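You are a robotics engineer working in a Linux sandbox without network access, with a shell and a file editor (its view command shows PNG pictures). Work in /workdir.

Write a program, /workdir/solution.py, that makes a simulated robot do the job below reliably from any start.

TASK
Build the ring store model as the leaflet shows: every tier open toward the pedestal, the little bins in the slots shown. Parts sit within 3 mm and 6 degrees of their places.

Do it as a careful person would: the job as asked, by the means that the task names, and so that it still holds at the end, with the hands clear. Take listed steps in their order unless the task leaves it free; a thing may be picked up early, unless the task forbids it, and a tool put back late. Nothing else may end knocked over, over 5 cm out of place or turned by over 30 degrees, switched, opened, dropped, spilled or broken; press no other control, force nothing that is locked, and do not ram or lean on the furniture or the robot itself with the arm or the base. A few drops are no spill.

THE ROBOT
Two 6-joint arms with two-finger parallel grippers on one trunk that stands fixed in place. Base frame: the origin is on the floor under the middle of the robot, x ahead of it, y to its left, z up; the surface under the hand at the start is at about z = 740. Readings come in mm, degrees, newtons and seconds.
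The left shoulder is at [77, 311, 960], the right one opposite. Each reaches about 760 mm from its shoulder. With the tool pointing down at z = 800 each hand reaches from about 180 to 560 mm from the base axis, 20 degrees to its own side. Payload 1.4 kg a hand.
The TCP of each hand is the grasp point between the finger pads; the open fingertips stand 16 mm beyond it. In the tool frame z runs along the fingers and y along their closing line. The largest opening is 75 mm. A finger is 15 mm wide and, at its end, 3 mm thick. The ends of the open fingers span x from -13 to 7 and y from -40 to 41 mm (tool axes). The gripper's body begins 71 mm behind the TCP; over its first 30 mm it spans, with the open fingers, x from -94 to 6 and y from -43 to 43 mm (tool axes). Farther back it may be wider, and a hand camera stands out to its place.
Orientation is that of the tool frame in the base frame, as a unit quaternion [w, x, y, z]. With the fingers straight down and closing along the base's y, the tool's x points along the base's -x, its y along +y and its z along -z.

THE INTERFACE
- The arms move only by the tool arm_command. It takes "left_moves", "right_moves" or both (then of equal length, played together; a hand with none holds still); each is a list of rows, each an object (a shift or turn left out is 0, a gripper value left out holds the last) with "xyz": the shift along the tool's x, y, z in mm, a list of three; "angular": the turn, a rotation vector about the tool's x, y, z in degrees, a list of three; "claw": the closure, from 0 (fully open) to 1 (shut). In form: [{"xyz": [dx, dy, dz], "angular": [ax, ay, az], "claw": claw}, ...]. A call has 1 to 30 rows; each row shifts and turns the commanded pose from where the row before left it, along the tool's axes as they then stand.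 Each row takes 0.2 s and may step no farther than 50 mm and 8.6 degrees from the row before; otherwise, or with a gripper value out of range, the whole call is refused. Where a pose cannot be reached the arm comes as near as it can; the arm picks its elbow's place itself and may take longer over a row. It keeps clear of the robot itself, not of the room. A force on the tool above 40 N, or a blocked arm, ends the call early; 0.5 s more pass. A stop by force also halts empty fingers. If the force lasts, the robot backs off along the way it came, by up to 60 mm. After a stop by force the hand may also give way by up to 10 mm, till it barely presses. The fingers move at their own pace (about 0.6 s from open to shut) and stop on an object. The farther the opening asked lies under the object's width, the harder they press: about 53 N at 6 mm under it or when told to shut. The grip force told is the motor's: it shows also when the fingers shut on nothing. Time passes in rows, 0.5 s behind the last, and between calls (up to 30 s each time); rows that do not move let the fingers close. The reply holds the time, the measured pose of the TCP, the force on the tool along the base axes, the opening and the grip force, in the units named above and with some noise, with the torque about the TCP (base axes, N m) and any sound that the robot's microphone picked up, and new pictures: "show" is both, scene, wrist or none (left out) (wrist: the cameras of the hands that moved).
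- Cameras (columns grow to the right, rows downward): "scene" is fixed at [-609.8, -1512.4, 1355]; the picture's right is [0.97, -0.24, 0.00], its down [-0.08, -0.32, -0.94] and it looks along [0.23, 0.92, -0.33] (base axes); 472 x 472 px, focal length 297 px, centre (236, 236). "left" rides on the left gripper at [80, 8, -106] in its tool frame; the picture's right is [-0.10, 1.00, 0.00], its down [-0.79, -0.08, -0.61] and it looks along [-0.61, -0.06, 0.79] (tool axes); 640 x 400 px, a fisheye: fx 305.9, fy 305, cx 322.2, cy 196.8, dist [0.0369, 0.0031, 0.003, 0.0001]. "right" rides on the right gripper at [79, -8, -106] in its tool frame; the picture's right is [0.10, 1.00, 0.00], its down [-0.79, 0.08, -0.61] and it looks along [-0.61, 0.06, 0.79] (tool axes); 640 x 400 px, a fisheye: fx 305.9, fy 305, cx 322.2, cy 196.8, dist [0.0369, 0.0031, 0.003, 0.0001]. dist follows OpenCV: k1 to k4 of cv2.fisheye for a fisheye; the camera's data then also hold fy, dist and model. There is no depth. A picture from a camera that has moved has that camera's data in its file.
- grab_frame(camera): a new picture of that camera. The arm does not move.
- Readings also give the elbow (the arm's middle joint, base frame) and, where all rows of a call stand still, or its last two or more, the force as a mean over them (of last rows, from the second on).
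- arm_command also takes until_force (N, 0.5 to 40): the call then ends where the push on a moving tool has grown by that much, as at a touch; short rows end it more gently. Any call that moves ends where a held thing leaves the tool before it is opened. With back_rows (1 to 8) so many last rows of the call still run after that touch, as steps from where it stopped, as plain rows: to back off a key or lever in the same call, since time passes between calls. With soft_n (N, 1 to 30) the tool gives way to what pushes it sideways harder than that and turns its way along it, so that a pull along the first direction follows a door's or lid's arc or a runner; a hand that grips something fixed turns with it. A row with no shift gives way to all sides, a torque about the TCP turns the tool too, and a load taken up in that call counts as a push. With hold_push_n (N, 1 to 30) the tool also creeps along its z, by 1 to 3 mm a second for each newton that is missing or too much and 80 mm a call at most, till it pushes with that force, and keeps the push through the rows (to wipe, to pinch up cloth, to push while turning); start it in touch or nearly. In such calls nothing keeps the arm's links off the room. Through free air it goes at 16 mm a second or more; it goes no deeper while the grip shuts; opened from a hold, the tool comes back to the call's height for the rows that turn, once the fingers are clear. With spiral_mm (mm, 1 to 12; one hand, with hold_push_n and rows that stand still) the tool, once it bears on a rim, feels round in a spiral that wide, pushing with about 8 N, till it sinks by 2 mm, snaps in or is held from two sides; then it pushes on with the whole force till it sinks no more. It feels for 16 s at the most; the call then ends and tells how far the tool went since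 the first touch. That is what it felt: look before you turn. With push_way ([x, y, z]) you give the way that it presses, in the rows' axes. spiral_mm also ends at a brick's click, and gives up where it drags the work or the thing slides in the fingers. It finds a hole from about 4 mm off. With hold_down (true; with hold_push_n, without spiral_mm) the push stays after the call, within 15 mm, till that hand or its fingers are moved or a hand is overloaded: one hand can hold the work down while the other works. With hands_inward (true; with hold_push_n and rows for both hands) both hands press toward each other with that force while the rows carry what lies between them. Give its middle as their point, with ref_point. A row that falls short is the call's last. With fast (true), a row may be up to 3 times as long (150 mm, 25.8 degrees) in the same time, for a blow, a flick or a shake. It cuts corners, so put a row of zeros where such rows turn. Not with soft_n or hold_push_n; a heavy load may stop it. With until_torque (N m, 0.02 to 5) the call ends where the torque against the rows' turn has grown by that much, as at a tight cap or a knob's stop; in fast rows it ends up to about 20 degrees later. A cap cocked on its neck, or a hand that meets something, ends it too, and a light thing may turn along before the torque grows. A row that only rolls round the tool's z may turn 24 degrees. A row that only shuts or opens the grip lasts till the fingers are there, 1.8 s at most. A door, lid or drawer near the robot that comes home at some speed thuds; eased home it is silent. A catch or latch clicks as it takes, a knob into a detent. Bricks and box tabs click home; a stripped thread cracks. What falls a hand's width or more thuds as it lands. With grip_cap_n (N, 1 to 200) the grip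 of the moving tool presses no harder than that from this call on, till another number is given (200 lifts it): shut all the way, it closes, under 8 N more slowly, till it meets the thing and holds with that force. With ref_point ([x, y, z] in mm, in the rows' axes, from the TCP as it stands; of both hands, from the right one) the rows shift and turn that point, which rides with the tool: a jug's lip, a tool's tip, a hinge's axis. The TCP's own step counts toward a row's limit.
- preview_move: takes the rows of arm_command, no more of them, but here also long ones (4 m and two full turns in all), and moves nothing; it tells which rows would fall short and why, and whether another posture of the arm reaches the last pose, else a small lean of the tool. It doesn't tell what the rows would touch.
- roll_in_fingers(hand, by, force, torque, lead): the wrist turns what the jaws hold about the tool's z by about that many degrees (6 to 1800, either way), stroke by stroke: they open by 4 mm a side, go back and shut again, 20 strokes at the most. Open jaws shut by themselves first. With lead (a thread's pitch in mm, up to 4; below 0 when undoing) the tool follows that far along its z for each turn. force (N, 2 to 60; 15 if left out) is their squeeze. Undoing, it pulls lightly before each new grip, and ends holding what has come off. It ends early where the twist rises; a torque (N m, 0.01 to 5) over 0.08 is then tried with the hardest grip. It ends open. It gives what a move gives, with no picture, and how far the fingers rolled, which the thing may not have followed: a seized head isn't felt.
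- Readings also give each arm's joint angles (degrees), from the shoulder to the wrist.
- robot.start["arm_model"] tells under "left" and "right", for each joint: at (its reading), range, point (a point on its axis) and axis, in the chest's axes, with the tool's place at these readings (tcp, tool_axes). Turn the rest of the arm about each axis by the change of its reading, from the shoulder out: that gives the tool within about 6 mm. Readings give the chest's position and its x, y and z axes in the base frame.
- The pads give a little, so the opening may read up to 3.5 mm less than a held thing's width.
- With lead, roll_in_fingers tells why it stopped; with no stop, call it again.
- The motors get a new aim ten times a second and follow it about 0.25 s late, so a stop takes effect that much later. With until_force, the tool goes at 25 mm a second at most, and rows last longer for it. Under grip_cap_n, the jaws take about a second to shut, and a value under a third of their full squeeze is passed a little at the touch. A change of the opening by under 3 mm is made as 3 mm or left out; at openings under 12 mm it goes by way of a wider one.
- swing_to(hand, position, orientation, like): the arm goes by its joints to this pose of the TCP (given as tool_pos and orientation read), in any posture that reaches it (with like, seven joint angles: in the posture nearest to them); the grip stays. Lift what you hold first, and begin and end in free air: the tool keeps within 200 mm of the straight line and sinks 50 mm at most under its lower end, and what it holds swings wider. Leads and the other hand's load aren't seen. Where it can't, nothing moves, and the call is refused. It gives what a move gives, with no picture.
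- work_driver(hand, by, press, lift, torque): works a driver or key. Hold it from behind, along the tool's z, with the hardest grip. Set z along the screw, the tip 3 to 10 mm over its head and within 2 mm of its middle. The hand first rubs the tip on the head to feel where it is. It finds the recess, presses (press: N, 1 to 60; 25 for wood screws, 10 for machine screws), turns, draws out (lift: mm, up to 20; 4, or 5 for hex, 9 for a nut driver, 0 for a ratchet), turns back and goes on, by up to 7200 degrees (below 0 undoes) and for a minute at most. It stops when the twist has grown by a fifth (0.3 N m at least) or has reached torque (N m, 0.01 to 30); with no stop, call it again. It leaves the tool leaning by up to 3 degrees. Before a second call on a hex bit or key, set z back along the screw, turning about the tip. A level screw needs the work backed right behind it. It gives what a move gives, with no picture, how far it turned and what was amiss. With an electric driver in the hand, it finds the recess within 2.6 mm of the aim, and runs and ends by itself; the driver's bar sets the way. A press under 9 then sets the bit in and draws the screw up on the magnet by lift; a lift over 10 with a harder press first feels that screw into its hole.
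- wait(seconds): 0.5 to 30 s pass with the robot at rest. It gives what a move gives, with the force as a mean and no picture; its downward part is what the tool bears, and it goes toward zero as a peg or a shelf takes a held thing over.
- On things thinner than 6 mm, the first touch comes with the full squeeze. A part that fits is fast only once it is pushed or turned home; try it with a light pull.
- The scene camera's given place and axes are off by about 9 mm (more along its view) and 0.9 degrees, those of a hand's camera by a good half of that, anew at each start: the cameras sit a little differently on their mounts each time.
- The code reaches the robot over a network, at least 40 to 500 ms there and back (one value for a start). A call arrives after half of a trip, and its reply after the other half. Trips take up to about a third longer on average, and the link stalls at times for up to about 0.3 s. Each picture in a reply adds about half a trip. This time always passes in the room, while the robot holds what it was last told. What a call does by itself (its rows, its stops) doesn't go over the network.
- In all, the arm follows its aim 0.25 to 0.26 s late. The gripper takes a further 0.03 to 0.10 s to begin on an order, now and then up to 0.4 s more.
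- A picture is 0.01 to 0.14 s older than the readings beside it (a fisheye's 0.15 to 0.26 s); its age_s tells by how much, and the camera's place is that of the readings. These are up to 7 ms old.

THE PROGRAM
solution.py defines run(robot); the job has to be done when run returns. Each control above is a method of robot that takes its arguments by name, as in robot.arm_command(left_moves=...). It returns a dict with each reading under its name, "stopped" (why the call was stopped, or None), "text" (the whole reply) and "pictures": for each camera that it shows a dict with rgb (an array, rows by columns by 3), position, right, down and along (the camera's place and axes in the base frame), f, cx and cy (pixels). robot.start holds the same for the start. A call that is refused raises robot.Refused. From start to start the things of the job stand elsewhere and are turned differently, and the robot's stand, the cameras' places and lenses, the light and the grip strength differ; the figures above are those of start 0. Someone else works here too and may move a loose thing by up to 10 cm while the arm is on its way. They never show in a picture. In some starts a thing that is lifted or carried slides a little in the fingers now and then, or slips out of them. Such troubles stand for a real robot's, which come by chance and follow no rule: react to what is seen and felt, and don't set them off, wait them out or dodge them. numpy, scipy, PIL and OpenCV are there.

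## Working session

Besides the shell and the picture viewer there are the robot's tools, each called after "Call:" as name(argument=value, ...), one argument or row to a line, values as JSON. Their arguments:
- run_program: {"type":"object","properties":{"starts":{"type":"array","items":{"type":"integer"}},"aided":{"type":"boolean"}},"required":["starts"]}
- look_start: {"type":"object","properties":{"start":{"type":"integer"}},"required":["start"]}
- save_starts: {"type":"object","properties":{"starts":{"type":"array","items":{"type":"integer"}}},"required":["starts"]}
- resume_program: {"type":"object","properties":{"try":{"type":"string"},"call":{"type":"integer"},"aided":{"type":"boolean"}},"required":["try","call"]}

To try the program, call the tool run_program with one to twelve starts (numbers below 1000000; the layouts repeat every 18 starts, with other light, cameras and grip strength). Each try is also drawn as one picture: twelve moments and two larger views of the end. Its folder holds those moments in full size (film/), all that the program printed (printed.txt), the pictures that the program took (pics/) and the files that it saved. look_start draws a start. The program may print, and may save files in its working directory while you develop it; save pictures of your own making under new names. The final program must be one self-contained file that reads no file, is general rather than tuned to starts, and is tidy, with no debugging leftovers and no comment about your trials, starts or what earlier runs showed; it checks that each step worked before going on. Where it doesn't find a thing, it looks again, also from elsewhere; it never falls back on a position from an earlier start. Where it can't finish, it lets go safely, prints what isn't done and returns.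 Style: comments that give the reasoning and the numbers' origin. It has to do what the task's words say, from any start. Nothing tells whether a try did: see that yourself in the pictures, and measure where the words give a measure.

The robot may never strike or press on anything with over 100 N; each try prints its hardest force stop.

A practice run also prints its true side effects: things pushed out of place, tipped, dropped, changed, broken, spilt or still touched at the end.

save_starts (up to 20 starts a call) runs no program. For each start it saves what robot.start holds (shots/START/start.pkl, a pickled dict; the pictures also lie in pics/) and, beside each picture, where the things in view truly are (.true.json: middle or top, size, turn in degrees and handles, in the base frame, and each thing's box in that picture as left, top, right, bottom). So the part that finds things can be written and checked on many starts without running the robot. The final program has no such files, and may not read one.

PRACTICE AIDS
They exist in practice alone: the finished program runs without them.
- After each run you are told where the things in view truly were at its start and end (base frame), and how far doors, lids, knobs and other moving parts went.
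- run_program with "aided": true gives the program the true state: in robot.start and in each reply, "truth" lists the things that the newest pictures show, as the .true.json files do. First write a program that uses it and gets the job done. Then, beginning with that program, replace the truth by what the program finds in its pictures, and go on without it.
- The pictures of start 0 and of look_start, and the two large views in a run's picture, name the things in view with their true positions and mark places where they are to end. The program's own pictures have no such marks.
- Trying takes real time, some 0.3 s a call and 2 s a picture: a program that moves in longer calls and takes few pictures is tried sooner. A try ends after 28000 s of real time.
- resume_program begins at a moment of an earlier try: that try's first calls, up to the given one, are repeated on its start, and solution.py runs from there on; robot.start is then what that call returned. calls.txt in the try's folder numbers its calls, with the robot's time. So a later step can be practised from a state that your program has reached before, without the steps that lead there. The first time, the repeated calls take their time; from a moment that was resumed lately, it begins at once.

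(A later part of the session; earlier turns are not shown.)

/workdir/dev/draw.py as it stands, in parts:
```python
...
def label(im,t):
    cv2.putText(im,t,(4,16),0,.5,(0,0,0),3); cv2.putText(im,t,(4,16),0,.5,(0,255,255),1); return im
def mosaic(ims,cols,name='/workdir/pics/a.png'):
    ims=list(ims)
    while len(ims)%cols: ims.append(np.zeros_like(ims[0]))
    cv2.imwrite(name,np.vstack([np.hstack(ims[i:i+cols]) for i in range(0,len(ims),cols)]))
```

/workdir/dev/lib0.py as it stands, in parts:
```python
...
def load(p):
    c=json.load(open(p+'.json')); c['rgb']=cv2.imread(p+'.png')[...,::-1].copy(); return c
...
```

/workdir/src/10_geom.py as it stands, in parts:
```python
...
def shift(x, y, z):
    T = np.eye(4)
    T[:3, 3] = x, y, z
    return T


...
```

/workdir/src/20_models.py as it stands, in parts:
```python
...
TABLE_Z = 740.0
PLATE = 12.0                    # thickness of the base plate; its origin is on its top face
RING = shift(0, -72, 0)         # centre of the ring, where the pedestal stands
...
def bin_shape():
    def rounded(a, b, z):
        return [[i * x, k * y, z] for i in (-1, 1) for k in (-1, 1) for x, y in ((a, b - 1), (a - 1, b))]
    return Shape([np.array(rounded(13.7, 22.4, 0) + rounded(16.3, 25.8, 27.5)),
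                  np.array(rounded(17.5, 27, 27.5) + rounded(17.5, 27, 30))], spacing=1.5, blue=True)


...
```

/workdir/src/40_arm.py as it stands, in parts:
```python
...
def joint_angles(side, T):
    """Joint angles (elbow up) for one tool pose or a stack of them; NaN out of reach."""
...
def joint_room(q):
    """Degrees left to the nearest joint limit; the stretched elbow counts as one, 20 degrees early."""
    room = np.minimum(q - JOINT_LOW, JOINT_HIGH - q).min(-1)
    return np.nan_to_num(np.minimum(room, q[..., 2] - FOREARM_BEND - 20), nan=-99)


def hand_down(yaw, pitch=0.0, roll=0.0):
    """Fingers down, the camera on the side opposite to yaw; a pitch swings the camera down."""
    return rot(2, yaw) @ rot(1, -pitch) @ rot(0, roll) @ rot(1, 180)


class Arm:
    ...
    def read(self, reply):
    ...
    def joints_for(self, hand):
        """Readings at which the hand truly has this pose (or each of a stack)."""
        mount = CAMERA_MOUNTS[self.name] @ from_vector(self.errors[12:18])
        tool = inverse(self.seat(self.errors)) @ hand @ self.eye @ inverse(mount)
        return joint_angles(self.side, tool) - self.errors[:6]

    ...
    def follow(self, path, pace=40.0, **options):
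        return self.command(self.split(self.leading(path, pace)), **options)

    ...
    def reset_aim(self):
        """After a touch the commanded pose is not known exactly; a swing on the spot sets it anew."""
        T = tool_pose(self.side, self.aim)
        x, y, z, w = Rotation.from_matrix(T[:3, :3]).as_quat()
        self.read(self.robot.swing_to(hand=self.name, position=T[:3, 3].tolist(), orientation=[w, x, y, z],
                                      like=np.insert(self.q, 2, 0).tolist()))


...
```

```bash
cd /workdir && cat dev/dev.py dev/draw.py dev/ph.py dev/old.py dev/cal3.py; cat summ.py; python summ.py; ls runs pics shots/0
```

```text
import glob,pickle,json,sys,os,time
for _f in sorted(glob.glob('/workdir/src/[1-4]*.py')): exec(compile(open(_f).read(),_f,'exec'))
exec(open('/workdir/dev/draw.py').read())
np.set_printoptions(precision=2,suppress=True,linewidth=170)
def draw(pic,groups,crop=None,size=None,k=2,gain=True):
    """groups: list of (items, others); flipped upright"""
    if crop is None: crop=(0,0,640,400)
    if isinstance(crop,str):
        a=np.vstack([pic.project(apply(T,sh.corners)) for sh,T in groups[0][0]]); c=(a.min(0)+a.max(0))/2; h=int((a.max(0)-a.min(0)).max()/2*float(crop)+8); crop=(int(c[0])-h,int(c[1])-h,int(c[0])+h,int(c[1])+h)
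    if size: k=size/(crop[2]-crop[0])
    w,h=int(round((crop[2]-crop[0])*k)),int(round((crop[3]-crop[1])*k))
    M=np.array([[-k,0,k*crop[2]],[0,-k,k*crop[3]]],float)
    im=cv2.warpAffine(pic.rgb[...,::-1].copy(),M,(w,h),flags=cv2.INTER_CUBIC)
    im=np.clip(im*(235/max(np.percentile(im,99),1) if gain else 1),0,255).astype(np.uint8)
    for j,(items,others) in enumerate(groups):
        if not items: continue
        for p in Edges(pic,items,others).pixels@M[:,:2].T+M[:,2]: cv2.circle(im,(int(p[0]*16),int(p[1]*16)),10,[(0,0,255),(0,200,0),(255,0,255),(0,255,255)][j%4],-1,cv2.LINE_AA,4)
    return im
def label(im,t):
    cv2.putText(im,t,(4,16),0,.5,(0,0,0),3); cv2.putText(im,t,(4,16),0,.5,(0,255,255),1); return im
def mosaic(ims,cols,name='/workdir/pics/a.png'):
    ims=list(ims)
    while len(ims)%cols: ims.append(np.zeros_like(ims[0]))
    cv2.imwrite(name,np.vstack([np.hstack(ims[i:i+cols]) for i in range(0,len(ims),cols)]))
exec(open('/workdir/dev/dev.py').read())
X3=pickle.load(open('/workdir/dev/x3.pkl','rb'))
EYE={'left':inverse(from_vector([6.52,4.09,-4.47,-.27,.87,.08]))@CAMERA_MOUNTS['left'],'right':inverse(from_vector([-5.23,-2.63,5.14,-.18,.37,-.16]))@CAMERA_MOUNTS['right']}
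BASE=upright(445,-10,752,-90); IMS=[]
def arm3(robot,h):
    a=Arm(robot,h); a.errors=X3[h].copy(); a.eye=EYE[h]; return a
def say(a,tag,goal=None):
    r=a.reply; print(tag,'t',r['t'],'err',None if goal is None else (a.hand[:3,3]-goal[:3,3]).round(1),'f',a.force,'w',a.width,r[a.name+'_finger_force'],r['stopped'],[l for l in r['text'].split('\n') if not l.startswith(('left_','right_','chest','t:','left j','right j'))])
def joint(a,T,**k):
    q=a.joints_for(T); assert joint_room(q)>0,q; return a.follow([q],**k)
def locate(a,kind,T,others=(),span=8):
    pic=a.picture(); sh=SHAPES[kind]; fr=T@shift(*sh.centre)
    D,s=search(pic,[(sh,T)],others,fr,(span,span,span/2,0,0,6),(1.3,1.3,2,1,1,3)); T=D@T
    F=track(pic,[(sh,T)],others,T@shift(*sh.centre),(3,3,3,.5,.5,3),(4,3,2)); T=F.move@T
    IMS.append(label(draw(pic,[([(sh,T)],others)],'1.4',400),f'{kind} {F.score:.2f}')); return T,F
def held(a,kind,G,others=(),wide=True):
    pic=a.picture(); sh=SHAPES[kind]; T=a.hand@G
    if wide: D,s=search(pic,[(sh,T)],others,a.hand,(4,2,4,0,4,0),(1,1,1,1,2,1)); T=D@T
    F=track(pic,[(sh,T)],others,a.hand,(2,1,2,.7,2,.7),(3,2,2)); return inverse(a.hand)@F.move@T,F
def site(a,items,others,frame,wide=True):
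    pic=a.picture(); D=np.eye(4)
    if wide: D,s=search(pic,items,others,frame,(5,5,4,0,0,0),(1,1,2,1,1,1))
    F=track(pic,[(s,D@T) for s,T in items],others,D@frame,(3,3,3,.5,.5,.5),(4,3,2)); return F.move@D,F
def done(name='m'):
    if IMS: mosaic(IMS,4,name+'.png')
class S: pass
def resume(robot,f='st',h='left'):
    s=S(); s.__dict__.update(pickle.load(open(f'/workdir/dev/{f}.pkl','rb'))); a=arm3(robot,h); a.aim=s.aim; s.a=a; return s,a
def measure(s,tag,P,kind='tier',built=(),pic=False,wide=False):
    a=s.a; s.H,F=held(a,kind,s.H,[(sh,s.B@T) for sh,T in built],wide=wide); items=[(SHAPES['base'],s.B)]+[(sh,s.B@T) for sh,T in built]; me=[(SHAPES[kind],a.hand@s.H)]
    D,F2=site(a,items,me,s.B@P); s.B=D@s.B; rel=to_vector(inverse(s.B@P)@a.hand@s.H)
    r=a.reply; print(f'{tag:8s} t',r['t'],'rel',rel,'held',to_vector(s.G@s.H)[[1,2,3]],'base',to_vector(inverse(BASE@P)@s.B@P)[[0,1,2,5]],'f',a.force,round(F.score,2),round(F2.score,2),[l for l in r['text'].split('\n') if not l.startswith(('left_','right_','chest','t:','left j','right j'))])
    if pic: IMS.append(label(draw(a.picture(),[(me,[(sh,D@T) for sh,T in items]),([(sh,D@T) for sh,T in items],me)],'1.7',400),tag))
    return rel
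def push(s,force,rows=1,**k):
    a=s.a; way=(a.hand[:3,:3].T@-s.B[:3,2]).tolist()
    a.read(a.robot.arm_command(**{a.name+'_moves':[{'xyz':[0,0,0]}]*rows},hold_push_n=force,push_way=way,show='wrist',**k)); a.aim=a.q.copy()
exec(open('/workdir/dev/ph.py').read())
class Fake:
    def __init__(s,r): s.start=r
def oldlog(f):
    sys.path.insert(0,'/workdir/dev'); import lib0; out=[]
    for e in pickle.load(open(f'/workdir/dev/{f}.pkl','rb')):
        if e['pic'] is None: continue
        h=e['h']; r=dict(e['r']); r['pictures']={h:e['pic']}; a=arm3(Fake(r),h); a.aim=lib0.ik(h,e['cp'],e['cR']); e['arm']=a; e['pic']=a.picture(); out.append(e)
    return out
exec(open('/workdir/dev/vis0.py').read())
sys.path.insert(0,'/workdir/dev')
import lib0,os
from scipy.optimize import least_squares
def FK(h,q):
    p,R=lib0.fk(h,q); T=np.eye(4); T[:3,:3]=R; T[:3,3]=p; return T
MOUNT={'left':from_vector([79.39,8.05,-106.06,-28.47,-31.33,91.73]),'right':from_vector([79.48,-7.88,-107.52,-30.59,-27.7,81.06])}
def getq(h,r):
    T=np.eye(4); T[:3,:3]=lib0.qR(r[h+'_orientation']); T[:3,3]=r[h+'_tool_pos']; q=np.delete(r[h+'_joint angles'],2)
    return least_squares(lambda x:np.r_[(x-q)/0.04,to_vector(inverse(T)@FK(h,x))/0.1],q).x
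def toolpose(h,x,q,fr): 
    s=lib0.SIDE[h]; return shift(60,300*s,920)@from_vector(x[18:24])@shift(-60,-300*s,-920)@FK(h,q+x[:6]+x[6:12]*fr)
def campose(h,x,q,fr): return toolpose(h,x,q,fr)@MOUNT[h]@from_vector(x[12:18])
if not os.path.exists('/workdir/dev/x3.pkl'):
    X={}
    for h in ('left','right'):
        E=[e for e in pickle.load(open('/workdir/dev/pnp6.pkl','rb')) if e['h']==h]
        for e in E: e['qq']=getq(h,e['r']); e['fr']=lib0.ik(h,e['cp'],e['cR'])-e['qq']
        B=upright(445,-10,752,-90)
        X[h]=least_squares(lambda x:np.r_[np.ravel([to_vector(inverse(campose(h,x,e['qq'],e['fr']))@B@inverse(e['CB']))*[1,1,1,4,4,4] for e in E]),x*np.r_[[.2]*6,[2]*6,[.1]*3,[.6]*3,[.1]*3,[1]*3]],np.zeros(24)).x
    pickle.dump(X,open('/workdir/dev/x3.pkl','wb'))
X=pickle.load(open('/workdir/dev/x3.pkl','rb'))
def loadlog(f):
    log=[e for e in pickle.load(open(f,'rb')) if e['pic'] is not None]
    for e in log:
        h=e['h']; e['pic']=Pic(e['pic']); e['qq']=getq(h,e['r']); e['fr']=lib0.ik(h,e['cp'],e['cR'])-e['qq']; e['pic'].pose=campose(h,X[h],e['qq'],e['fr'])
    return log
def upview(pic,P,half,size=400,bright=True):
    """pinhole view of point P with the vertical upright; returns image and pixel->ray"""
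    e=pic.pose[:3,3]; d=np.linalg.norm(P-e); z=(P-e)/d; x=unit(np.cross(z,[0,0,1])); y=np.cross(z,x)
    a=(np.arange(size)-size/2)*2*half/size; u,v=np.meshgrid(a,a); uv=pic.project(P+u[...,None]*x+v[...,None]*y).astype(np.float32)
    im=cv2.remap(pic.rgb[...,::-1],uv[...,0],uv[...,1],cv2.INTER_CUBIC)
    im=np.clip(im*(245/np.percentile(im,99.7)),0,255).astype(np.uint8)
    def to(Q): r=Q-e; return np.stack([r@x,r@y],-1)/(r@z)[...,None]*d*size/(2*half)+size/2
    def ray(u,v): return e,unit(P+((u-size/2)*x+(v-size/2)*y)*2*half/size-e)
    return im,to,ray
def upover(pic,sh,T,half,size=400,mask=None,others=()):
    im,to,_=upview(pic,apply(T,sh.centre),half,size)
    for p in to(apply(T,sh.points[visible(pic,sh,T,others,mask)])): cv2.circle(im,(int(p[0]*16),int(p[1]*16)),12,(0,0,255) if im[...,2].mean()<1.15*im[...,0].mean() else (0,255,0),-1,cv2.LINE_AA,4)
    return im
def trian(rs):
    A=sum(np.eye(3)-np.outer(d,d) for e,d in rs); return np.linalg.solve(A,sum((np.eye(3)-np.outer(d,d))@e for e,d in rs))
import json,glob,pickle
for s in range(18):
    th={}
    for f in glob.glob(f'shots/{s}/pics/*.true.json'):
        for t in json.load(open(f))['things']:
            th[(t['name'],tuple(t['centre']))]=t
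    d=pickle.load(open(f'shots/{s}/start.pkl','rb'))
    print(s,'L',d['left_tool_pos'],'R',d['right_tool_pos'],d['chest position'])
    for n in sorted(set(k[0] for k in th)):
        print('   ',n,len([k for k in th if k[0]==n]),[(int(t['centre'][0]),int(t['centre'][1]),int(t['yaw'])) for k,t in th.items() if k[0]==n], set((t['centre'][2],tuple(t['size'])) for k,t in th.items() if k[0]==n))
0 L [333.3, 511.6, 957.9] R [314.9, -534.1, 957.4] [-0.1, 0.0, 960.0]
    model base 1 [(478, 46, -88)] {(751.0, (280.0, 220.0, 22.0))}
    model bin 6 [(372, -393, 97), (334, -502, 62), (296, -402, 144), (420, -152, -94), (310, -110, 70), (513, -181, -66)] {(755.0, (35.0, 54.0, 30.0))}
    rack tier 9 [(290, 257, -37), (384, 250, 79), (295, 474, 49), (294, 128, -18), (465, 392, -52), (331, 359, 65), (482, 266, 157), (683, 404, 115), (414, 516, 163)] {(762.0, (58.0, 56.0, 44.0))}
1 L [259.6, 470.9, 1017.0] R [300.4, -141.1, 956.5] [0.2, 0.2, 959.9]
    model base 1 [(495, -10, -90)] {(751.0, (280.0, 220.0, 22.0))}
    model bin 6 [(342, -428, -167), (677, -359, 154), (395, -265, 47), (378, -361, -99), (463, -343, -20), (322, 47, 160)] {(755.0, (35.0, 54.0, 30.0))}
    rack tier 9 [(337, 191, 126), (328, 293, -73), (381, 390, 175), (430, 229, -109), (711, 269, 176), (469, 470, -178), (526, 237, 23), (648, 455, -17), (485, 350, -82)] {(762.0, (58.0, 56.0, 44.0))}
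2 L [313.1, 356.2, 955.2] R [283.1, -316.8, 998.4] [-0.1, -0.1, 959.9]
    model base 1 [(417, -162, -179)] {(751.0, (280.0, 220.0, 22.0))}
    model bin 6 [(233, -382, 29), (510, -329, -143), (380, -632, -157), (275, -628, -80), (511, -512, -73), (465, -604, -128)] {(755.0, (35.0, 54.0, 30.0))}
    rack tier 9 [(228, -253, 0), (293, 33, -84), (280, 345, -128), (500, 43, -151), (315, 151, -102), (304, 240, 8), (385, 19, 15), (434, 143, -96), (449, 255, 68)] {(762.0, (58.0, 56.0, 44.0))}
3 L [310.6, 128.7, 994.8] R [353.0, -171.8, 956.2] [-0.0, 0.0, 960.1]
    model base 1 [(445, -10, -90)] {(751.0, (280.0, 220.0, 22.0))}
    model bin 6 [(275, -49, 60), (598, -246, -18), (295, -347, 83), (441, -361, 70), (365, -230, 61), (595, -163, -166)] {(755.0, (35.0, 54.0, 30.0))}
    rack tier 9 [(274, 192, -3), (277, 62, -81), (289, 434, 105), (305, 305, 178), (365, 198, 144), (372, 407, -5), (685, 313, 143), (467, 280, 65), (471, 431, 53)] {(762.0, (58.0, 56.0, 44.0))}
4 L [315.0, 348.6, 959.2] R [259.8, -297.4, 1004.6] [0.1, -0.0, 960.1]
    model base 1 [(441, -156, -94)] {(751.0, (280.0, 220.0, 22.0))}
    model bin 6 [(190, -680, 5), (285, -472, 140), (253, -565, 130), (371, -539, -22), (386, -368, -46), (463, -397, 93)] {(755.0, (35.0, 54.0, 30.0))}
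    rack tier 9 [(231, -78, 35), (242, 159, -133), (228, 55, 129), (362, 54, -80), (247, 267, 53), (344, 264, 103), (348, 170, -146), (429, 137, -87), (656, 127, -47)] {(762.0, (58.0, 56.0, 44.0))}
5 L [272.7, 6.6, 958.2] R [325.2, -426.9, 955.9] [-0.1, 0.0, 959.9]
    model base 1 [(404, -174, -89)] {(751.0, (280.0, 220.0, 22.0))}
    model bin 6 [(234, -166, -79), (267, -397, -17), (277, -514, -102), (565, -553, -134), (393, -463, 32), (439, -357, -75)] {(755.0, (35.0, 54.0, 30.0))}
    rack tier 9 [(226, -79, -83), (237, 39, 128), (230, 217, -102), (417, 42, 84), (329, 70, -84), (342, 175, 115), (351, 276, -128), (433, 169, -75), (578, 296, 21)] {(762.0, (58.0, 56.0, 44.0))}
6 L [280.4, 437.6, 1006.9] R [360.4, -227.5, 977.8] [-0.0, -0.0, 960.1]
    model base 1 [(473, -31, -77)] {(751.0, (280.0, 220.0, 22.0))}
    model bin 6 [(278, -175, -120), (382, -253, -1), (302, -375, -77), (508, -410, 118), (370, -447, 81), (631, -329, 160)] {(755.0, (35.0, 54.0, 30.0))}
    rack tier 9 [(288, -72, 90), (277, 126, -136), (290, 251, -140), (382, 191, -95), (487, 208, -57), (366, 380, -176), (423, 513, -107), (700, 281, -114), (489, 359, 145)] {(762.0, (58.0, 56.0, 44.0))}
7 L [303.5, 141.9, 957.1] R [344.5, -190.0, 956.2] [-0.0, -0.1, 960.0]
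    model base 1 [(395, -10, -90)] {(751.0, (280.0, 220.0, 22.0))}
    model bin 6 [(572, -305, 162), (294, -347, 143), (231, -49, -64), (377, -531, -140), (298, -425, 88), (221, -218, -77)] {(755.0, (35.0, 54.0, 30.0))}
    rack tier 9 [(224, 210, -11), (326, 386, -170), (225, 357, -85), (324, 205, -18), (229, 52, -12), (314, 531, -139), (438, 278, 0), (511, 469, -70), (419, 407, 142)] {(762.0, (58.0, 56.0, 44.0))}
8 L [318.1, 101.5, 957.0] R [309.3, -120.6, 956.6] [0.0, -0.0, 960.0]
    model base 1 [(433, 30, -89)] {(751.0, (280.0, 220.0, 22.0))}
    model bin 6 [(444, -166, -2), (253, -192, 1), (289, -392, 45), (363, -236, 107), (232, -40, -107), (279, -483, -166)] {(755.0, (35.0, 54.0, 30.0))}
    rack tier 9 [(247, 243, -87), (238, 57, -95), (252, 473, 95), (349, 226, -161), (376, 337, 36), (335, 435, -105), (263, 347, 83), (674, 263, 71), (432, 480, -38)] {(762.0, (58.0, 56.0, 44.0))}
9 L [354.5, 174.5, 957.9] R [314.4, -107.5, 957.5] [-0.2, 0.1, 960.0]
    model base 1 [(512, -7, 92)] {(751.0, (280.0, 220.0, 22.0))}
    model bin 6 [(555, -212, -44), (384, -199, 152), (468, -502, 78), (336, -367, -165), (343, -90, 26), (661, -448, 17)] {(755.0, (35.0, 54.0, 30.0))}
    rack tier 9 [(275, 193, 10), (285, 289, -96), (384, 431, -86), (317, 71, 30), (387, 340, 128), (276, 375, -170), (448, 201, -76), (482, 321, -90), (475, 434, 101)] {(762.0, (58.0, 56.0, 44.0))}
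10 L [321.1, 526.7, 959.5] R [306.5, -126.0, 1006.1] [-0.1, 0.1, 959.9]
    model base 1 [(495, 10, 175)] {(751.0, (280.0, 220.0, 22.0))}
    model bin 6 [(398, -280, 57), (401, -476, -78), (322, -155, 85), (399, -383, -133), (607, -373, -170), (432, -179, 57)] {(755.0, (35.0, 54.0, 30.0))}
    rack tier 9 [(532, 324, -15), (329, 381, -157), (449, 425, 12), (631, 220, 144), (322, 531, -79), (432, 535, 179), (489, 206, 160), (394, 272, 158), (536, 409, -91)] {(762.0, (58.0, 56.0, 44.0))}
11 L [290.3, 413.0, 955.3] R [269.8, -581.1, 958.9] [0.1, 0.2, 959.9]
    model base 1 [(485, -112, 80)] {(751.0, (280.0, 220.0, 22.0))}
    model bin 6 [(411, -318, -88), (474, -588, 23), (693, -270, -37), (493, -442, 12), (665, -118, 150), (691, -402, 108)] {(755.0, (35.0, 54.0, 30.0))}
    rack tier 9 [(406, 95, -96), (374, 177, -103), (398, 262, -102), (487, 117, -89), (549, 261, 97), (610, 362, 76), (648, 98, -78), (565, 183, 3), (450, 383, 141)] {(762.0, (58.0, 56.0, 44.0))}
12 L [284.1, 434.7, 1013.8] R [323.1, -224.8, 956.2] [-0.0, -0.1, 960.0]
    model base 1 [(471, -53, -89)] {(751.0, (280.0, 220.0, 22.0))}
    model bin 6 [(318, -350, -1), (531, -517, 39), (277, -255, 74), (421, -251, 50), (281, -15, -93), (446, -447, -115)] {(755.0, (35.0, 54.0, 30.0))}
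    rack tier 9 [(277, 136, -35), (280, 261, -128), (277, 382, -26), (392, 142, -100), (392, 244, -132), (427, 334, -81), (479, 165, -95), (370, 457, 12), (735, 240, -105)] {(762.0, (58.0, 56.0, 44.0))}
13 L [266.0, 49.5, 958.0] R [359.6, -249.9, 956.9] [0.0, 0.1, 960.0]
    model base 1 [(395, -60, -90)] {(751.0, (280.0, 220.0, 22.0))}
    model bin 6 [(219, -121, 104), (327, -398, -100), (358, -253, -24), (268, -582, 100), (249, -376, -4), (456, -436, 75)] {(755.0, (35.0, 54.0, 30.0))}
    rack tier 9 [(222, -53, 2), (365, 288, 173), (362, 379, 26), (319, 140, -72), (216, 149, -173), (250, 360, -135), (224, 43, -63), (428, 172, -15), (606, 210, -172)] {(762.0, (58.0, 56.0, 44.0))}
14 L [261.4, 71.9, 1012.2] R [354.8, -169.5, 956.6] [-0.0, 0.1, 960.2]
    model base 1 [(423, 3, -97)] {(751.0, (280.0, 220.0, 22.0))}
    model bin 6 [(415, -216, -77), (233, -213, -87), (422, -330, -67), (340, -336, 169), (551, -217, -98), (339, -234, 141)] {(755.0, (35.0, 54.0, 30.0))}
    rack tier 9 [(230, 236, -10), (241, 322, -76), (415, 515, -87), (225, 451, -1), (355, 232, -92), (309, 479, -9), (235, 50, -126), (450, 227, -110), (462, 339, -70)] {(762.0, (58.0, 56.0, 44.0))}
15 L [303.5, 140.9, 1007.2] R [324.1, -80.7, 956.5] [-0.0, -0.0, 960.0]
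    model base 1 [(445, 40, -90)] {(751.0, (280.0, 220.0, 22.0))}
    model bin 6 [(277, 11, -48), (391, -408, -133), (269, -104, -57), (425, -509, -65), (396, -286, -76), (507, -205, 10)] {(755.0, (35.0, 54.0, 30.0))}
    rack tier 9 [(295, 260, -82), (268, 343, -92), (329, 428, 2), (417, 259, 95), (312, 548, 98), (369, 346, 12), (422, 479, -31), (473, 343, -87), (604, 529, -141)] {(762.0, (58.0, 56.0, 44.0))}
16 L [310.1, 365.7, 954.2] R [301.0, -299.9, 991.6] [-0.1, -0.0, 960.0]
    model base 1 [(437, -95, -89)] {(751.0, (280.0, 220.0, 22.0))}
    model bin 6 [(358, -558, 21), (355, -476, 44), (272, -310, 54), (228, -569, 143), (480, -383, -156), (377, -381, 123)] {(755.0, (35.0, 54.0, 30.0))}
    rack tier 9 [(250, 6, 12), (315, 133, -142), (221, 257, -122), (247, -171, 94), (329, 328, -93), (451, 189, 49), (444, 104, -92), (219, 115, 55), (463, 299, -169)] {(762.0, (58.0, 56.0, 44.0))}
17 L [236.4, 483.8, 1011.5] R [317.4, -95.9, 957.7] [0.1, -0.1, 960.0]
    model base 1 [(383, 40, 2)] {(751.0, (280.0, 220.0, 22.0))}
    model bin 6 [(366, -237, -154), (340, -449, -136), (650, -343, 173), (421, -423, -79), (310, -307, 87), (586, -145, 9)] {(755.0, (35.0, 54.0, 30.0))}
    rack tier 9 [(288, 213, 115), (292, 361, 54), (280, 473, 88), (481, 216, -90), (380, 299, -82), (442, 420, -84), (471, 305, -111), (364, 530, -164), (633, 456, 124)] {(762.0, (58.0, 56.0, 44.0))}
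pics:
a.png
b.png
ov0.png
ov1.png
ov2.png
s0_left.png
s0_right.png

runs:
002_start1
003_start0
004_start0
005_start3
006_start3
007_start3
008_start3
009_start3
010_start3
011_start3
012_start3
013_start3
014_start3
015_start3
016_start3
017_start3
018_start3

shots/0:
pics
start.pkl
```

View /workdir/start0/pics/000_scene.png

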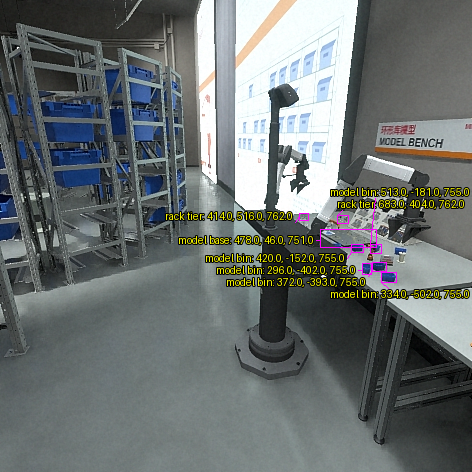

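View /workdir/start0/pics/000_left.png

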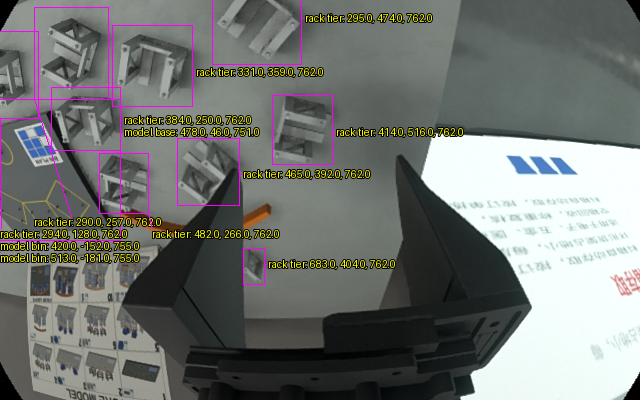

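View /workdir/start0/pics/000_right.png

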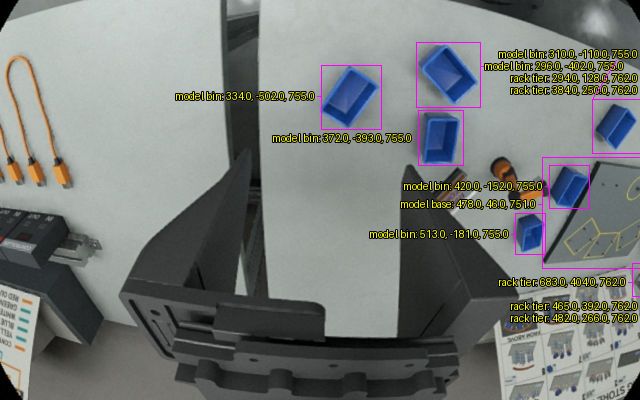

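```bash
cd /workdir && cat > /tmp/v.py <<'E'
exec(open('/workdir/dev/dev.py').read())
ims=[]
for s in (2,9,10,11,17,4):
    d=pickle.load(open(f'shots/{s}/start.pkl','rb'))
    for h in ('left','right'):
        im=np.ascontiguousarray(np.asarray(d['pictures'][h]['rgb'])[::-1,::-1,::-1]); ims.append(label(im,f'{s} {h}'))
mosaic(ims[:6],2); mosaic(ims[6:],2,'/workdir/pics/b.png')
print(d.keys())
E
python /tmp/v.py; ls runs/005_start3/pics | head -50
```

```text
dict_keys(['stopped', 'text', 't', 'left_tool_pos', 'left_orientation', 'left_contact_force', 'left_ft_torque', 'left_gripper_width', 'left_finger_force', 'left_joint angles', 'left_elbow', 'right_tool_pos', 'right_orientation', 'right_contact_force', 'right_ft_torque', 'right_gripper_width', 'right_finger_force', 'right_joint angles', 'right_elbow', 'chest position', 'chest axes', 'pictures', 'arm_model'])
000_left.json
000_left.png
000_right.json
000_right.png
000_scene.json
000_scene.png
003_right.json
003_right.png
005_right.json
005_right.png
007_right.json
007_right.png
009_right.json
009_right.png
012_right.json
012_right.png
013_right.json
013_right.png
015_right.json
015_right.png
016_right.json
016_right.png
019_right.json
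019_right.png
020_right.json
020_right.png
022_right.json
022_right.png
025_right.json
025_right.png
026_right.json
026_right.png
028_right.json
028_right.png
029_right.json
029_right.png
032_left.json
032_left.png
034_left.json
034_left.png
035_left.json
035_left.png
037_left.json
037_left.png
038_left.json
038_left.png
040_left.json
040_left.png
```

View /workdir/pics/a.png

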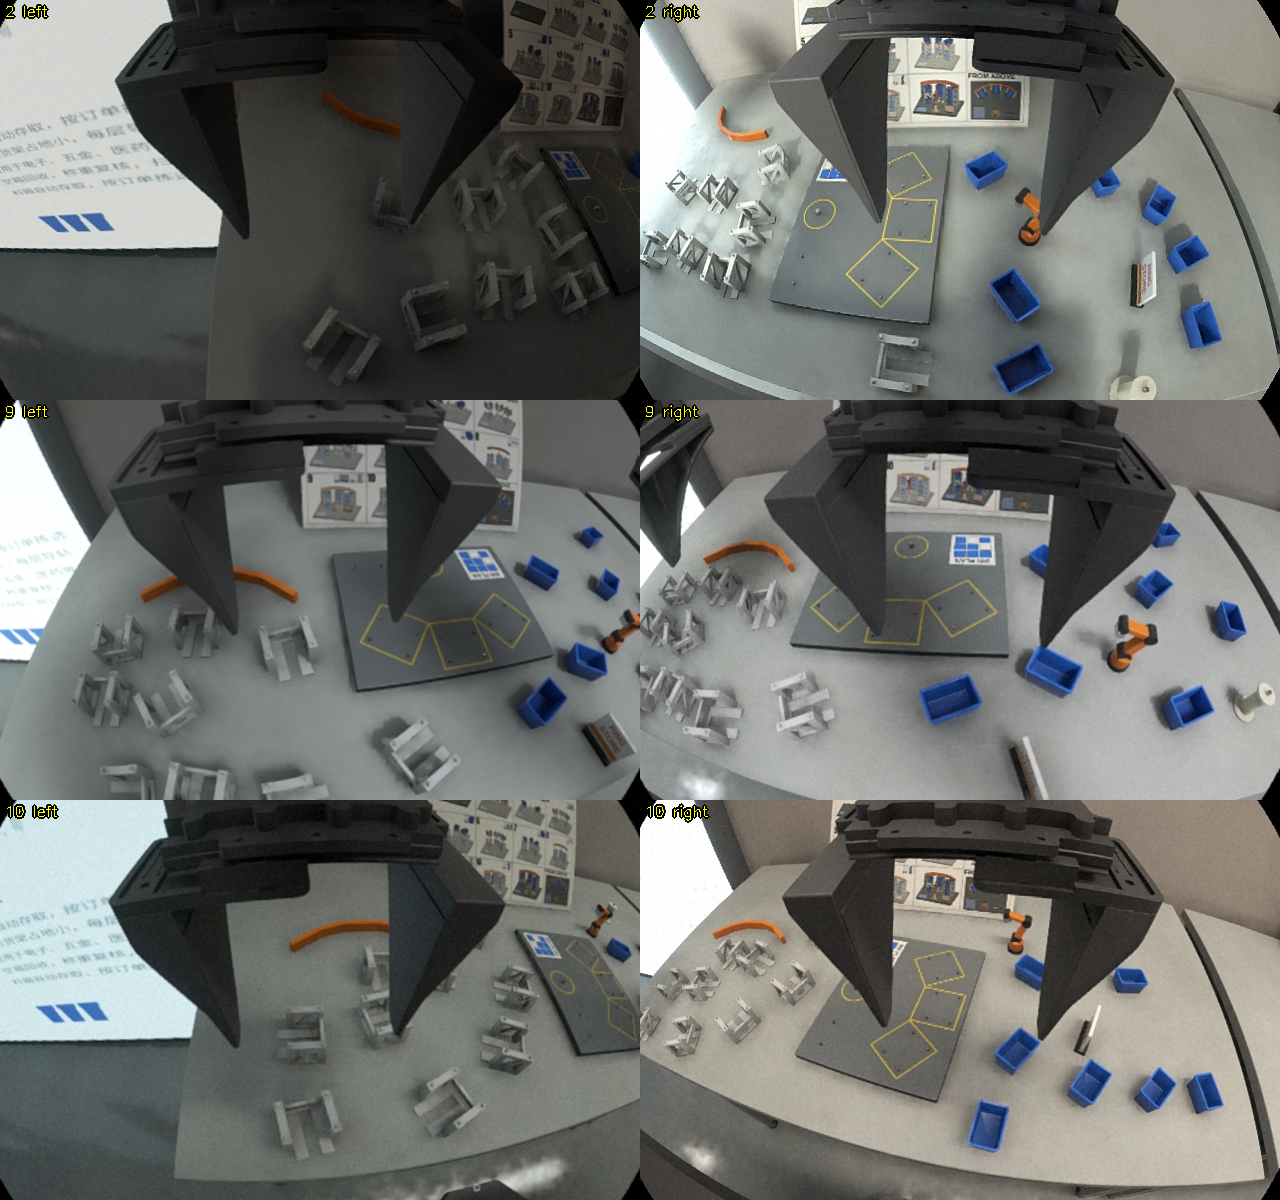

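View /workdir/pics/b.png

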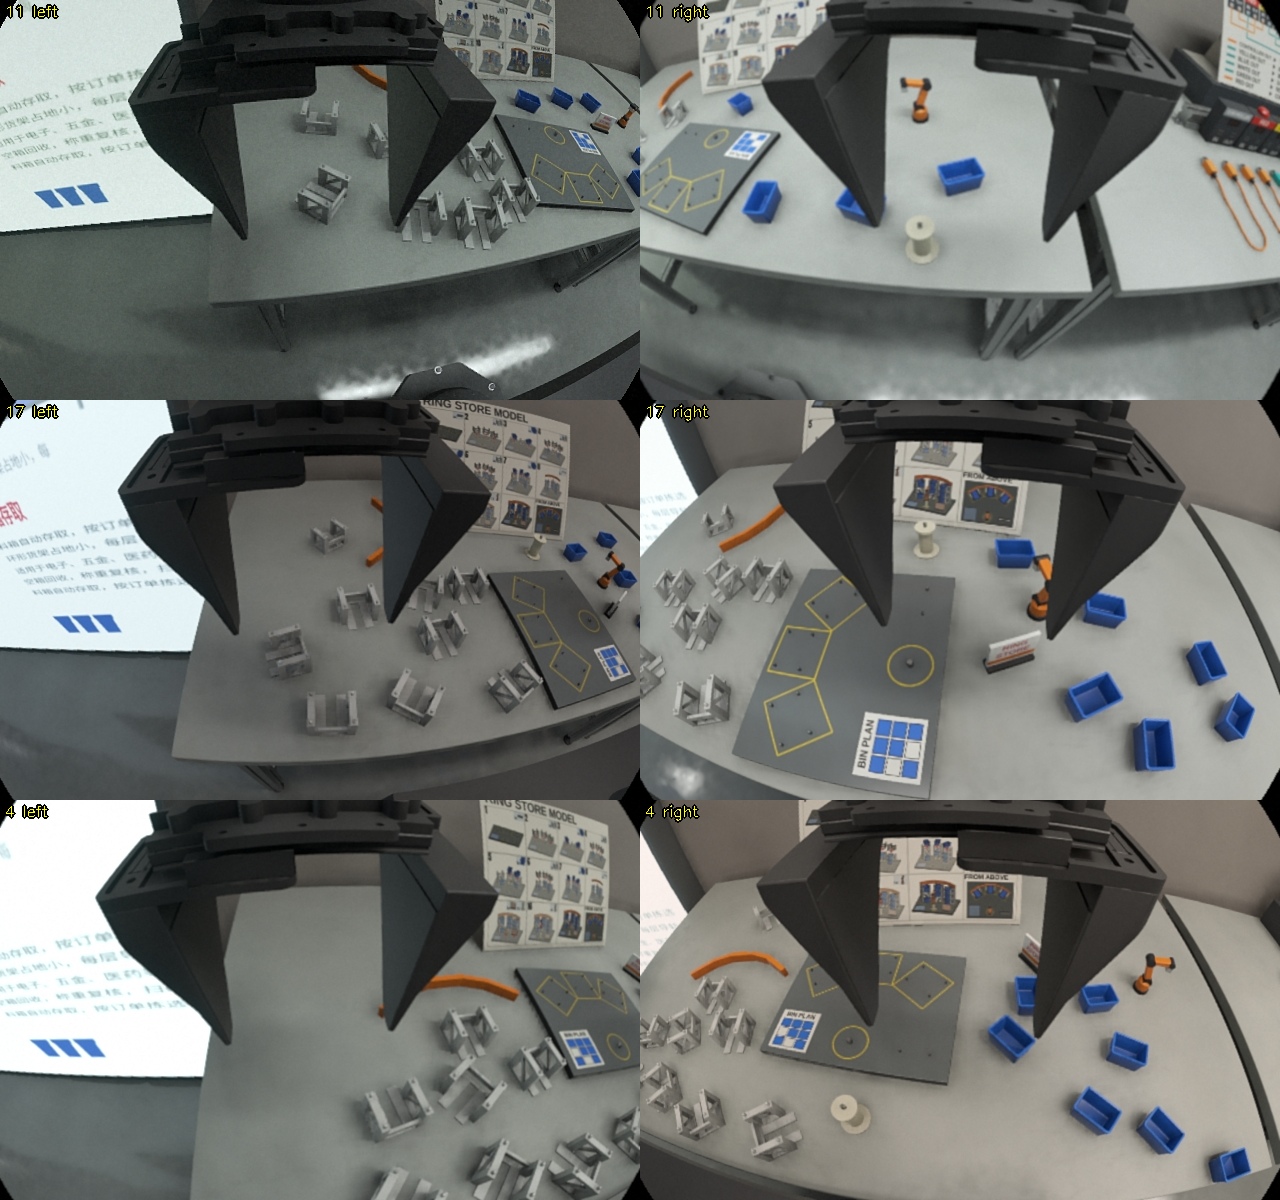

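```bash
cd /workdir && python - <<'E'
import re
s=open('src/20_models.py').read()
s=s.replace("PLATE = 12.0 ","PLATE = 14.0 ")
s=s.replace("((a, b - 1), (a - 1, b))]","((a, b - 2.3), (a - 2.3, b))]")
s=s.replace("""rounded(13.7, 22.4, 0) + rounded(16.3, 25.8, 27.5)),
                  np.array(rounded(17.5, 27, 27.5) + rounded(17.5, 27, 30))]""","""rounded(14.7, 24.2, 0) + rounded(18, 27.3, 28.3)),
                  np.array(rounded(18.6, 28, 28.3) + rounded(18.6, 28, 30.2))]""")
open('src/20_models.py','w').write(s)
E
cat > /tmp/v.py <<'E'
exec(open('/workdir/dev/dev.py').read())
def hit(s,h,px,z,flip=False):
    d=pickle.load(open(f'shots/{s}/start.pkl','rb'))['pictures'][h]
    px=np.array(px,float)
    if flip: px=np.array([639,399])-px
    n=(px-[d['cx'],d['cy']])/[d['f'],d['fy']]; r=np.linalg.norm(n); a=r
    for i in range(5): a=r/np.polyval([*d['dist'][::-1],1],a*a)
    v=np.sin(a)*(n[0]*np.array(d['right'])+n[1]*np.array(d['down']))/r+np.cos(a)*np.array(d['along'])
    p=np.array(d['position']); return p+v*(z-p[2])/v[2]
print('0 lightbox',hit(0,'left',(450,125),0),hit(0,'left',(630,135),0),'table left',hit(0,'left',(458,10),740),hit(0,'left',(440,120),740),'right',hit(0,'right',(258,20),740),hit(0,'right',(262,300),740))
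print('4 lightbox',hit(4,'left',(5,273),0,1),hit(4,'left',(205,278),0,1),'table',hit(4,'left',(193,395),740,1),hit(4,'left',(240,90),740,1),hit(4,'left',(470,88),740,1))
print('11 lightbox',hit(11,'left',(5,232),0,1),hit(11,'left',(205,215),0,1),'table',hit(11,'left',(210,303),740,1),hit(11,'right',(450,290),740,1),hit(11,'right',(300,40),740,1))
print('17 table',hit(17,'left',(175,355),740,1),hit(17,'left',(300,82),740,1))
E
python /tmp/v.py; grep -n "out of reach" -r runs/*/printed.txt | head -3
```

```text
0 lightbox [ 764.96 1000.35    0.  ] [ 818.47 2149.69    0.  ] table left [273.07 661.12 740.  ] [401.99 649.74 740.  ] right [ 267.85 -607.18  740.  ] [ 755.03 -619.6   740.  ]
4 lightbox [ 726.27 1935.7     0.  ] [710.98 748.32   0.  ] table [246.69 482.45 740.  ] [779.1  462.67 740.  ] [768.9  -34.11 740.  ]
11 lightbox [ 941.  2154.5    0. ] [969.76 844.26   0.  ] table [321.98 529.86 740.  ] [ 325.66 -738.68  740.  ] [ 991.12 -476.48  740.  ]
17 table [223.   665.82 740.  ] [821.75 475.48 740.  ]
runs/010_start3/printed.txt:3:down t 14.9 err [ 0.2  4.8 21.6] f [-0.4 -1.3  4. ] w 75.1 0.1 None ["left hand out of reach, approached as far as the arm can: row 1 (row 1: the arm would meet the robot's body; short by 6.0 mm and 1.0 degrees)"]
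```

```bash
cd /workdir && cat > dev/surv.py <<'E'
# turn towards the middle, radius, height, pitch, twist
SURVEY=[(-55,240,930,0,10),(0,230,930,0,-10),(55,250,930,0,-25),(62,380,945,10,-45),(28,380,945,10,20),(-8,380,945,10,0),(-45,380,945,10,15),
        (-25,500,960,25,10),(8,500,960,25,-10),(38,500,960,25,0),(30,450,900,0,65),(48,450,900,5,-70)]
def polar(side,turn,radius,z,pitch,twist):
    return shift(60,300*side,z)@rot(2,-side*turn)@shift(radius,0,0)@hand_down(-side*twist,pitch)
E
cat > solution.py <<'E'
exec(open('/workdir/dev/dev.py').read()); exec(open('/workdir/dev/surv.py').read())
def run(robot):
    arms=[Arm(robot,h) for h in SIDES]; log=[]
    for a in arms:
        log.append(dict(h=a.name,q=a.q.copy(),lag=a.aim-a.q,w=a.width,pic=robot.start['pictures'][a.name]))
        a.aim=a.joints_for(polar(a.side,-50,300,1000,0,0)); a.reset_aim(); print(a.aim-a.q)
    for a in arms:
        for v in SURVEY:
            r=a.follow([a.joints_for(polar(a.side,*v))],look=True)
            if r or 'out of reach' in a.reply['text']: print(v,r,a.reply['text'][-200:])
            log.append(dict(h=a.name,q=a.q.copy(),lag=a.aim-a.q,w=a.width,pic=a.reply['pictures'][a.name]))
        a.follow([a.joints_for(polar(a.side,-50,300,1000,0,0))])
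    pickle.dump(log,open('survey.pkl','wb'))
E
python - <<'E'
exec(open('/workdir/dev/dev.py').read()); exec(open('/workdir/dev/surv.py').read())
for v in SURVEY:
    T=polar(1,*v); q=joint_angles(1,T); print(v,T[:3,3],(T@CAMERA_MOUNTS['left'])[:3,3],q,joint_room(q))
E
```

```text
(-55, 240, 930, 0, 10) [197.66 496.6  930.  ] [ 135.83  446.15 1036.06] [-53.46   3.66 112.27  64.07  90.    -8.46] 23.927439890564614
(0, 230, 930, 0, -10) [290. 300. 930.] [ 210.42  294.14 1036.06] [ -1.6    1.51 114.52  63.97  90.     8.4 ] 24.031363550953714
(55, 250, 930, 0, -25) [203.39  95.21 930.  ] [ 138.67  141.88 1036.06] [ 51.33   5.17 110.63  64.2   90.    21.33] 23.803235394506927
(62, 380, 945, 10, -45) [238.4  -35.52 945.  ] [ 148.37    0.42 1035.66] [60.5  24.37 81.81 66.53 96.87 43.06] 21.47022778855748
(28, 380, 945, 10, 20) [395.52 121.6  945.  ] [ 336.86  198.78 1035.66] [ 28.72  24.49  81.73  64.33  86.71 -19.01] 23.671117399456364
(-8, 380, 945, 10, 0) [436.3  352.89 945.  ] [ 339.52  347.41 1035.66] [-8.   24.53 81.71 63.77 90.    0.  ] 24.234121984581904
(-45, 380, 945, 10, 15) [328.7 568.7 945. ] [ 241.02  527.37 1035.66] [-44.46  24.51  81.72  64.08  87.52 -14.25] 23.91642603618874
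(-25, 500, 960, 25, 10) [513.15 511.31 960.  ] [ 398.27  488.86 1022.57] [-25.64  39.9   56.11  59.37  85.52  -9.67] 22.349088536091443
(8, 500, 960, 25, -10) [555.13 230.41 960.  ] [ 438.15  234.38 1022.57] [ 8.64 39.9  56.11 59.37 94.48  9.67] 22.349088536091386
(38, 500, 960, 25, 0) [454.01  -7.83 960.  ] [ 366.94   70.41 1022.57] [38.   39.59 56.67 58.74 90.   -0.  ] 22.908513984699027
(30, 450, 900, 0, 65) [449.71  75.   900.  ] [ 464.65  153.39 1006.06] [ 34.86  48.63  53.81  77.56  90.   -60.14] 10.440493220508728
(48, 450, 900, 5, -70) [361.11 -34.42 900.  ] [276.19 -60.04 998.74] [44.57 44.82 59.81 73.38 94.59 66.49] 14.620255704741396
```

Call:
run_program(
  starts=[2],
)

```text
start 2: the program ran to its end; ended at 86 s after 28 calls; force stops 0; side effects: none; picture: runs/019_start2/film.png
truly, at the start (base frame, mm): model base middle [417.0, -162.0, 751.0], turned -179.0 degrees; rack tier middle [228.0, -253.0, 762.0], turned 0.0 degrees; rack tier middle [293.0, 33.0, 762.0], turned -84.0 degrees; rack tier middle [280.0, 345.0, 762.0], turned -128.0 degrees; model bin middle [233.0, -382.0, 755.0], turned 29.0 degrees; model bin middle [510.0, -329.0, 755.0], turned -143.0 degrees; rack tier middle [500.0, 43.0, 762.0], turned -151.0 degrees; rack tier middle [315.0, 151.0, 762.0], turned -102.0 degrees; rack tier middle [304.0, 240.0, 762.0], turned 8.0 degrees; model bin middle [380.0, -632.0, 755.0], turned -157.0 degrees; model bin middle [275.0, -628.0, 755.0], turned -80.0 degrees; rack tier middle [385.0, 19.0, 762.0], turned 15.0 degrees; rack tier middle [434.0, 143.0, 762.0], turned -96.0 degrees; rack tier middle [449.0, 255.0, 762.0], turned 68.0 degrees; model bin middle [511.0, -512.0, 755.0], turned -73.0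 degrees; model bin middle [465.0, -604.0, 755.0], turned -128.0 degrees
truly, at the end (base frame, mm): model base middle [417.0, -162.0, 751.0], turned -179.0 degrees; rack tier middle [228.0, -253.0, 762.0], turned 0.0 degrees; rack tier middle [293.0, 33.0, 762.0], turned -84.0 degrees; rack tier middle [280.0, 345.0, 762.0], turned -128.0 degrees; model bin middle [233.0, -382.0, 755.0], turned 29.0 degrees; model bin middle [510.0, -329.0, 755.0], turned -143.0 degrees; rack tier middle [500.0, 43.0, 762.0], turned -151.0 degrees; rack tier middle [315.0, 151.0, 762.0], turned -102.0 degrees; rack tier middle [304.0, 240.0, 762.0], turned 8.0 degrees; model bin middle [380.0, -632.0, 755.0], turned -157.0 degrees; model bin middle [275.0, -628.0, 755.0], turned -80.0 degrees; rack tier middle [385.0, 19.0, 762.0], turned 15.0 degrees; rack tier middle [434.0, 143.0, 762.0], turned -96.0 degrees; rack tier middle [449.0, 255.0, 762.0], turned 68.0 degrees; model bin middle [511.0, -512.0, 755.0], turned -73.0 degrees; model bin middle [465.0, -604.0, 755.0], turned -128.0 degrees
[ 0.23  0.96 -0.79  1.43 -0.42  1.2 ]
[ 0.19  0.78 -1.07  1.13 -0.09  0.9 ]
```

```bash
cd /workdir && cat > /tmp/v.py <<'E'
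exec(open('/workdir/dev/dev.py').read())
L=pickle.load(open(sys.argv[1]+'/survey.pkl','rb'))
ims=[label(cv2.resize(np.ascontiguousarray(np.asarray(e['pic']['rgb'])[::-1,::-1,::-1]),(400,250),interpolation=cv2.INTER_AREA),f"{i} {e['h']}") for i,e in enumerate(L) if i>1]
mosaic(ims,4)
E
python /tmp/v.py runs/019_start2
```

```text
(no output)
```

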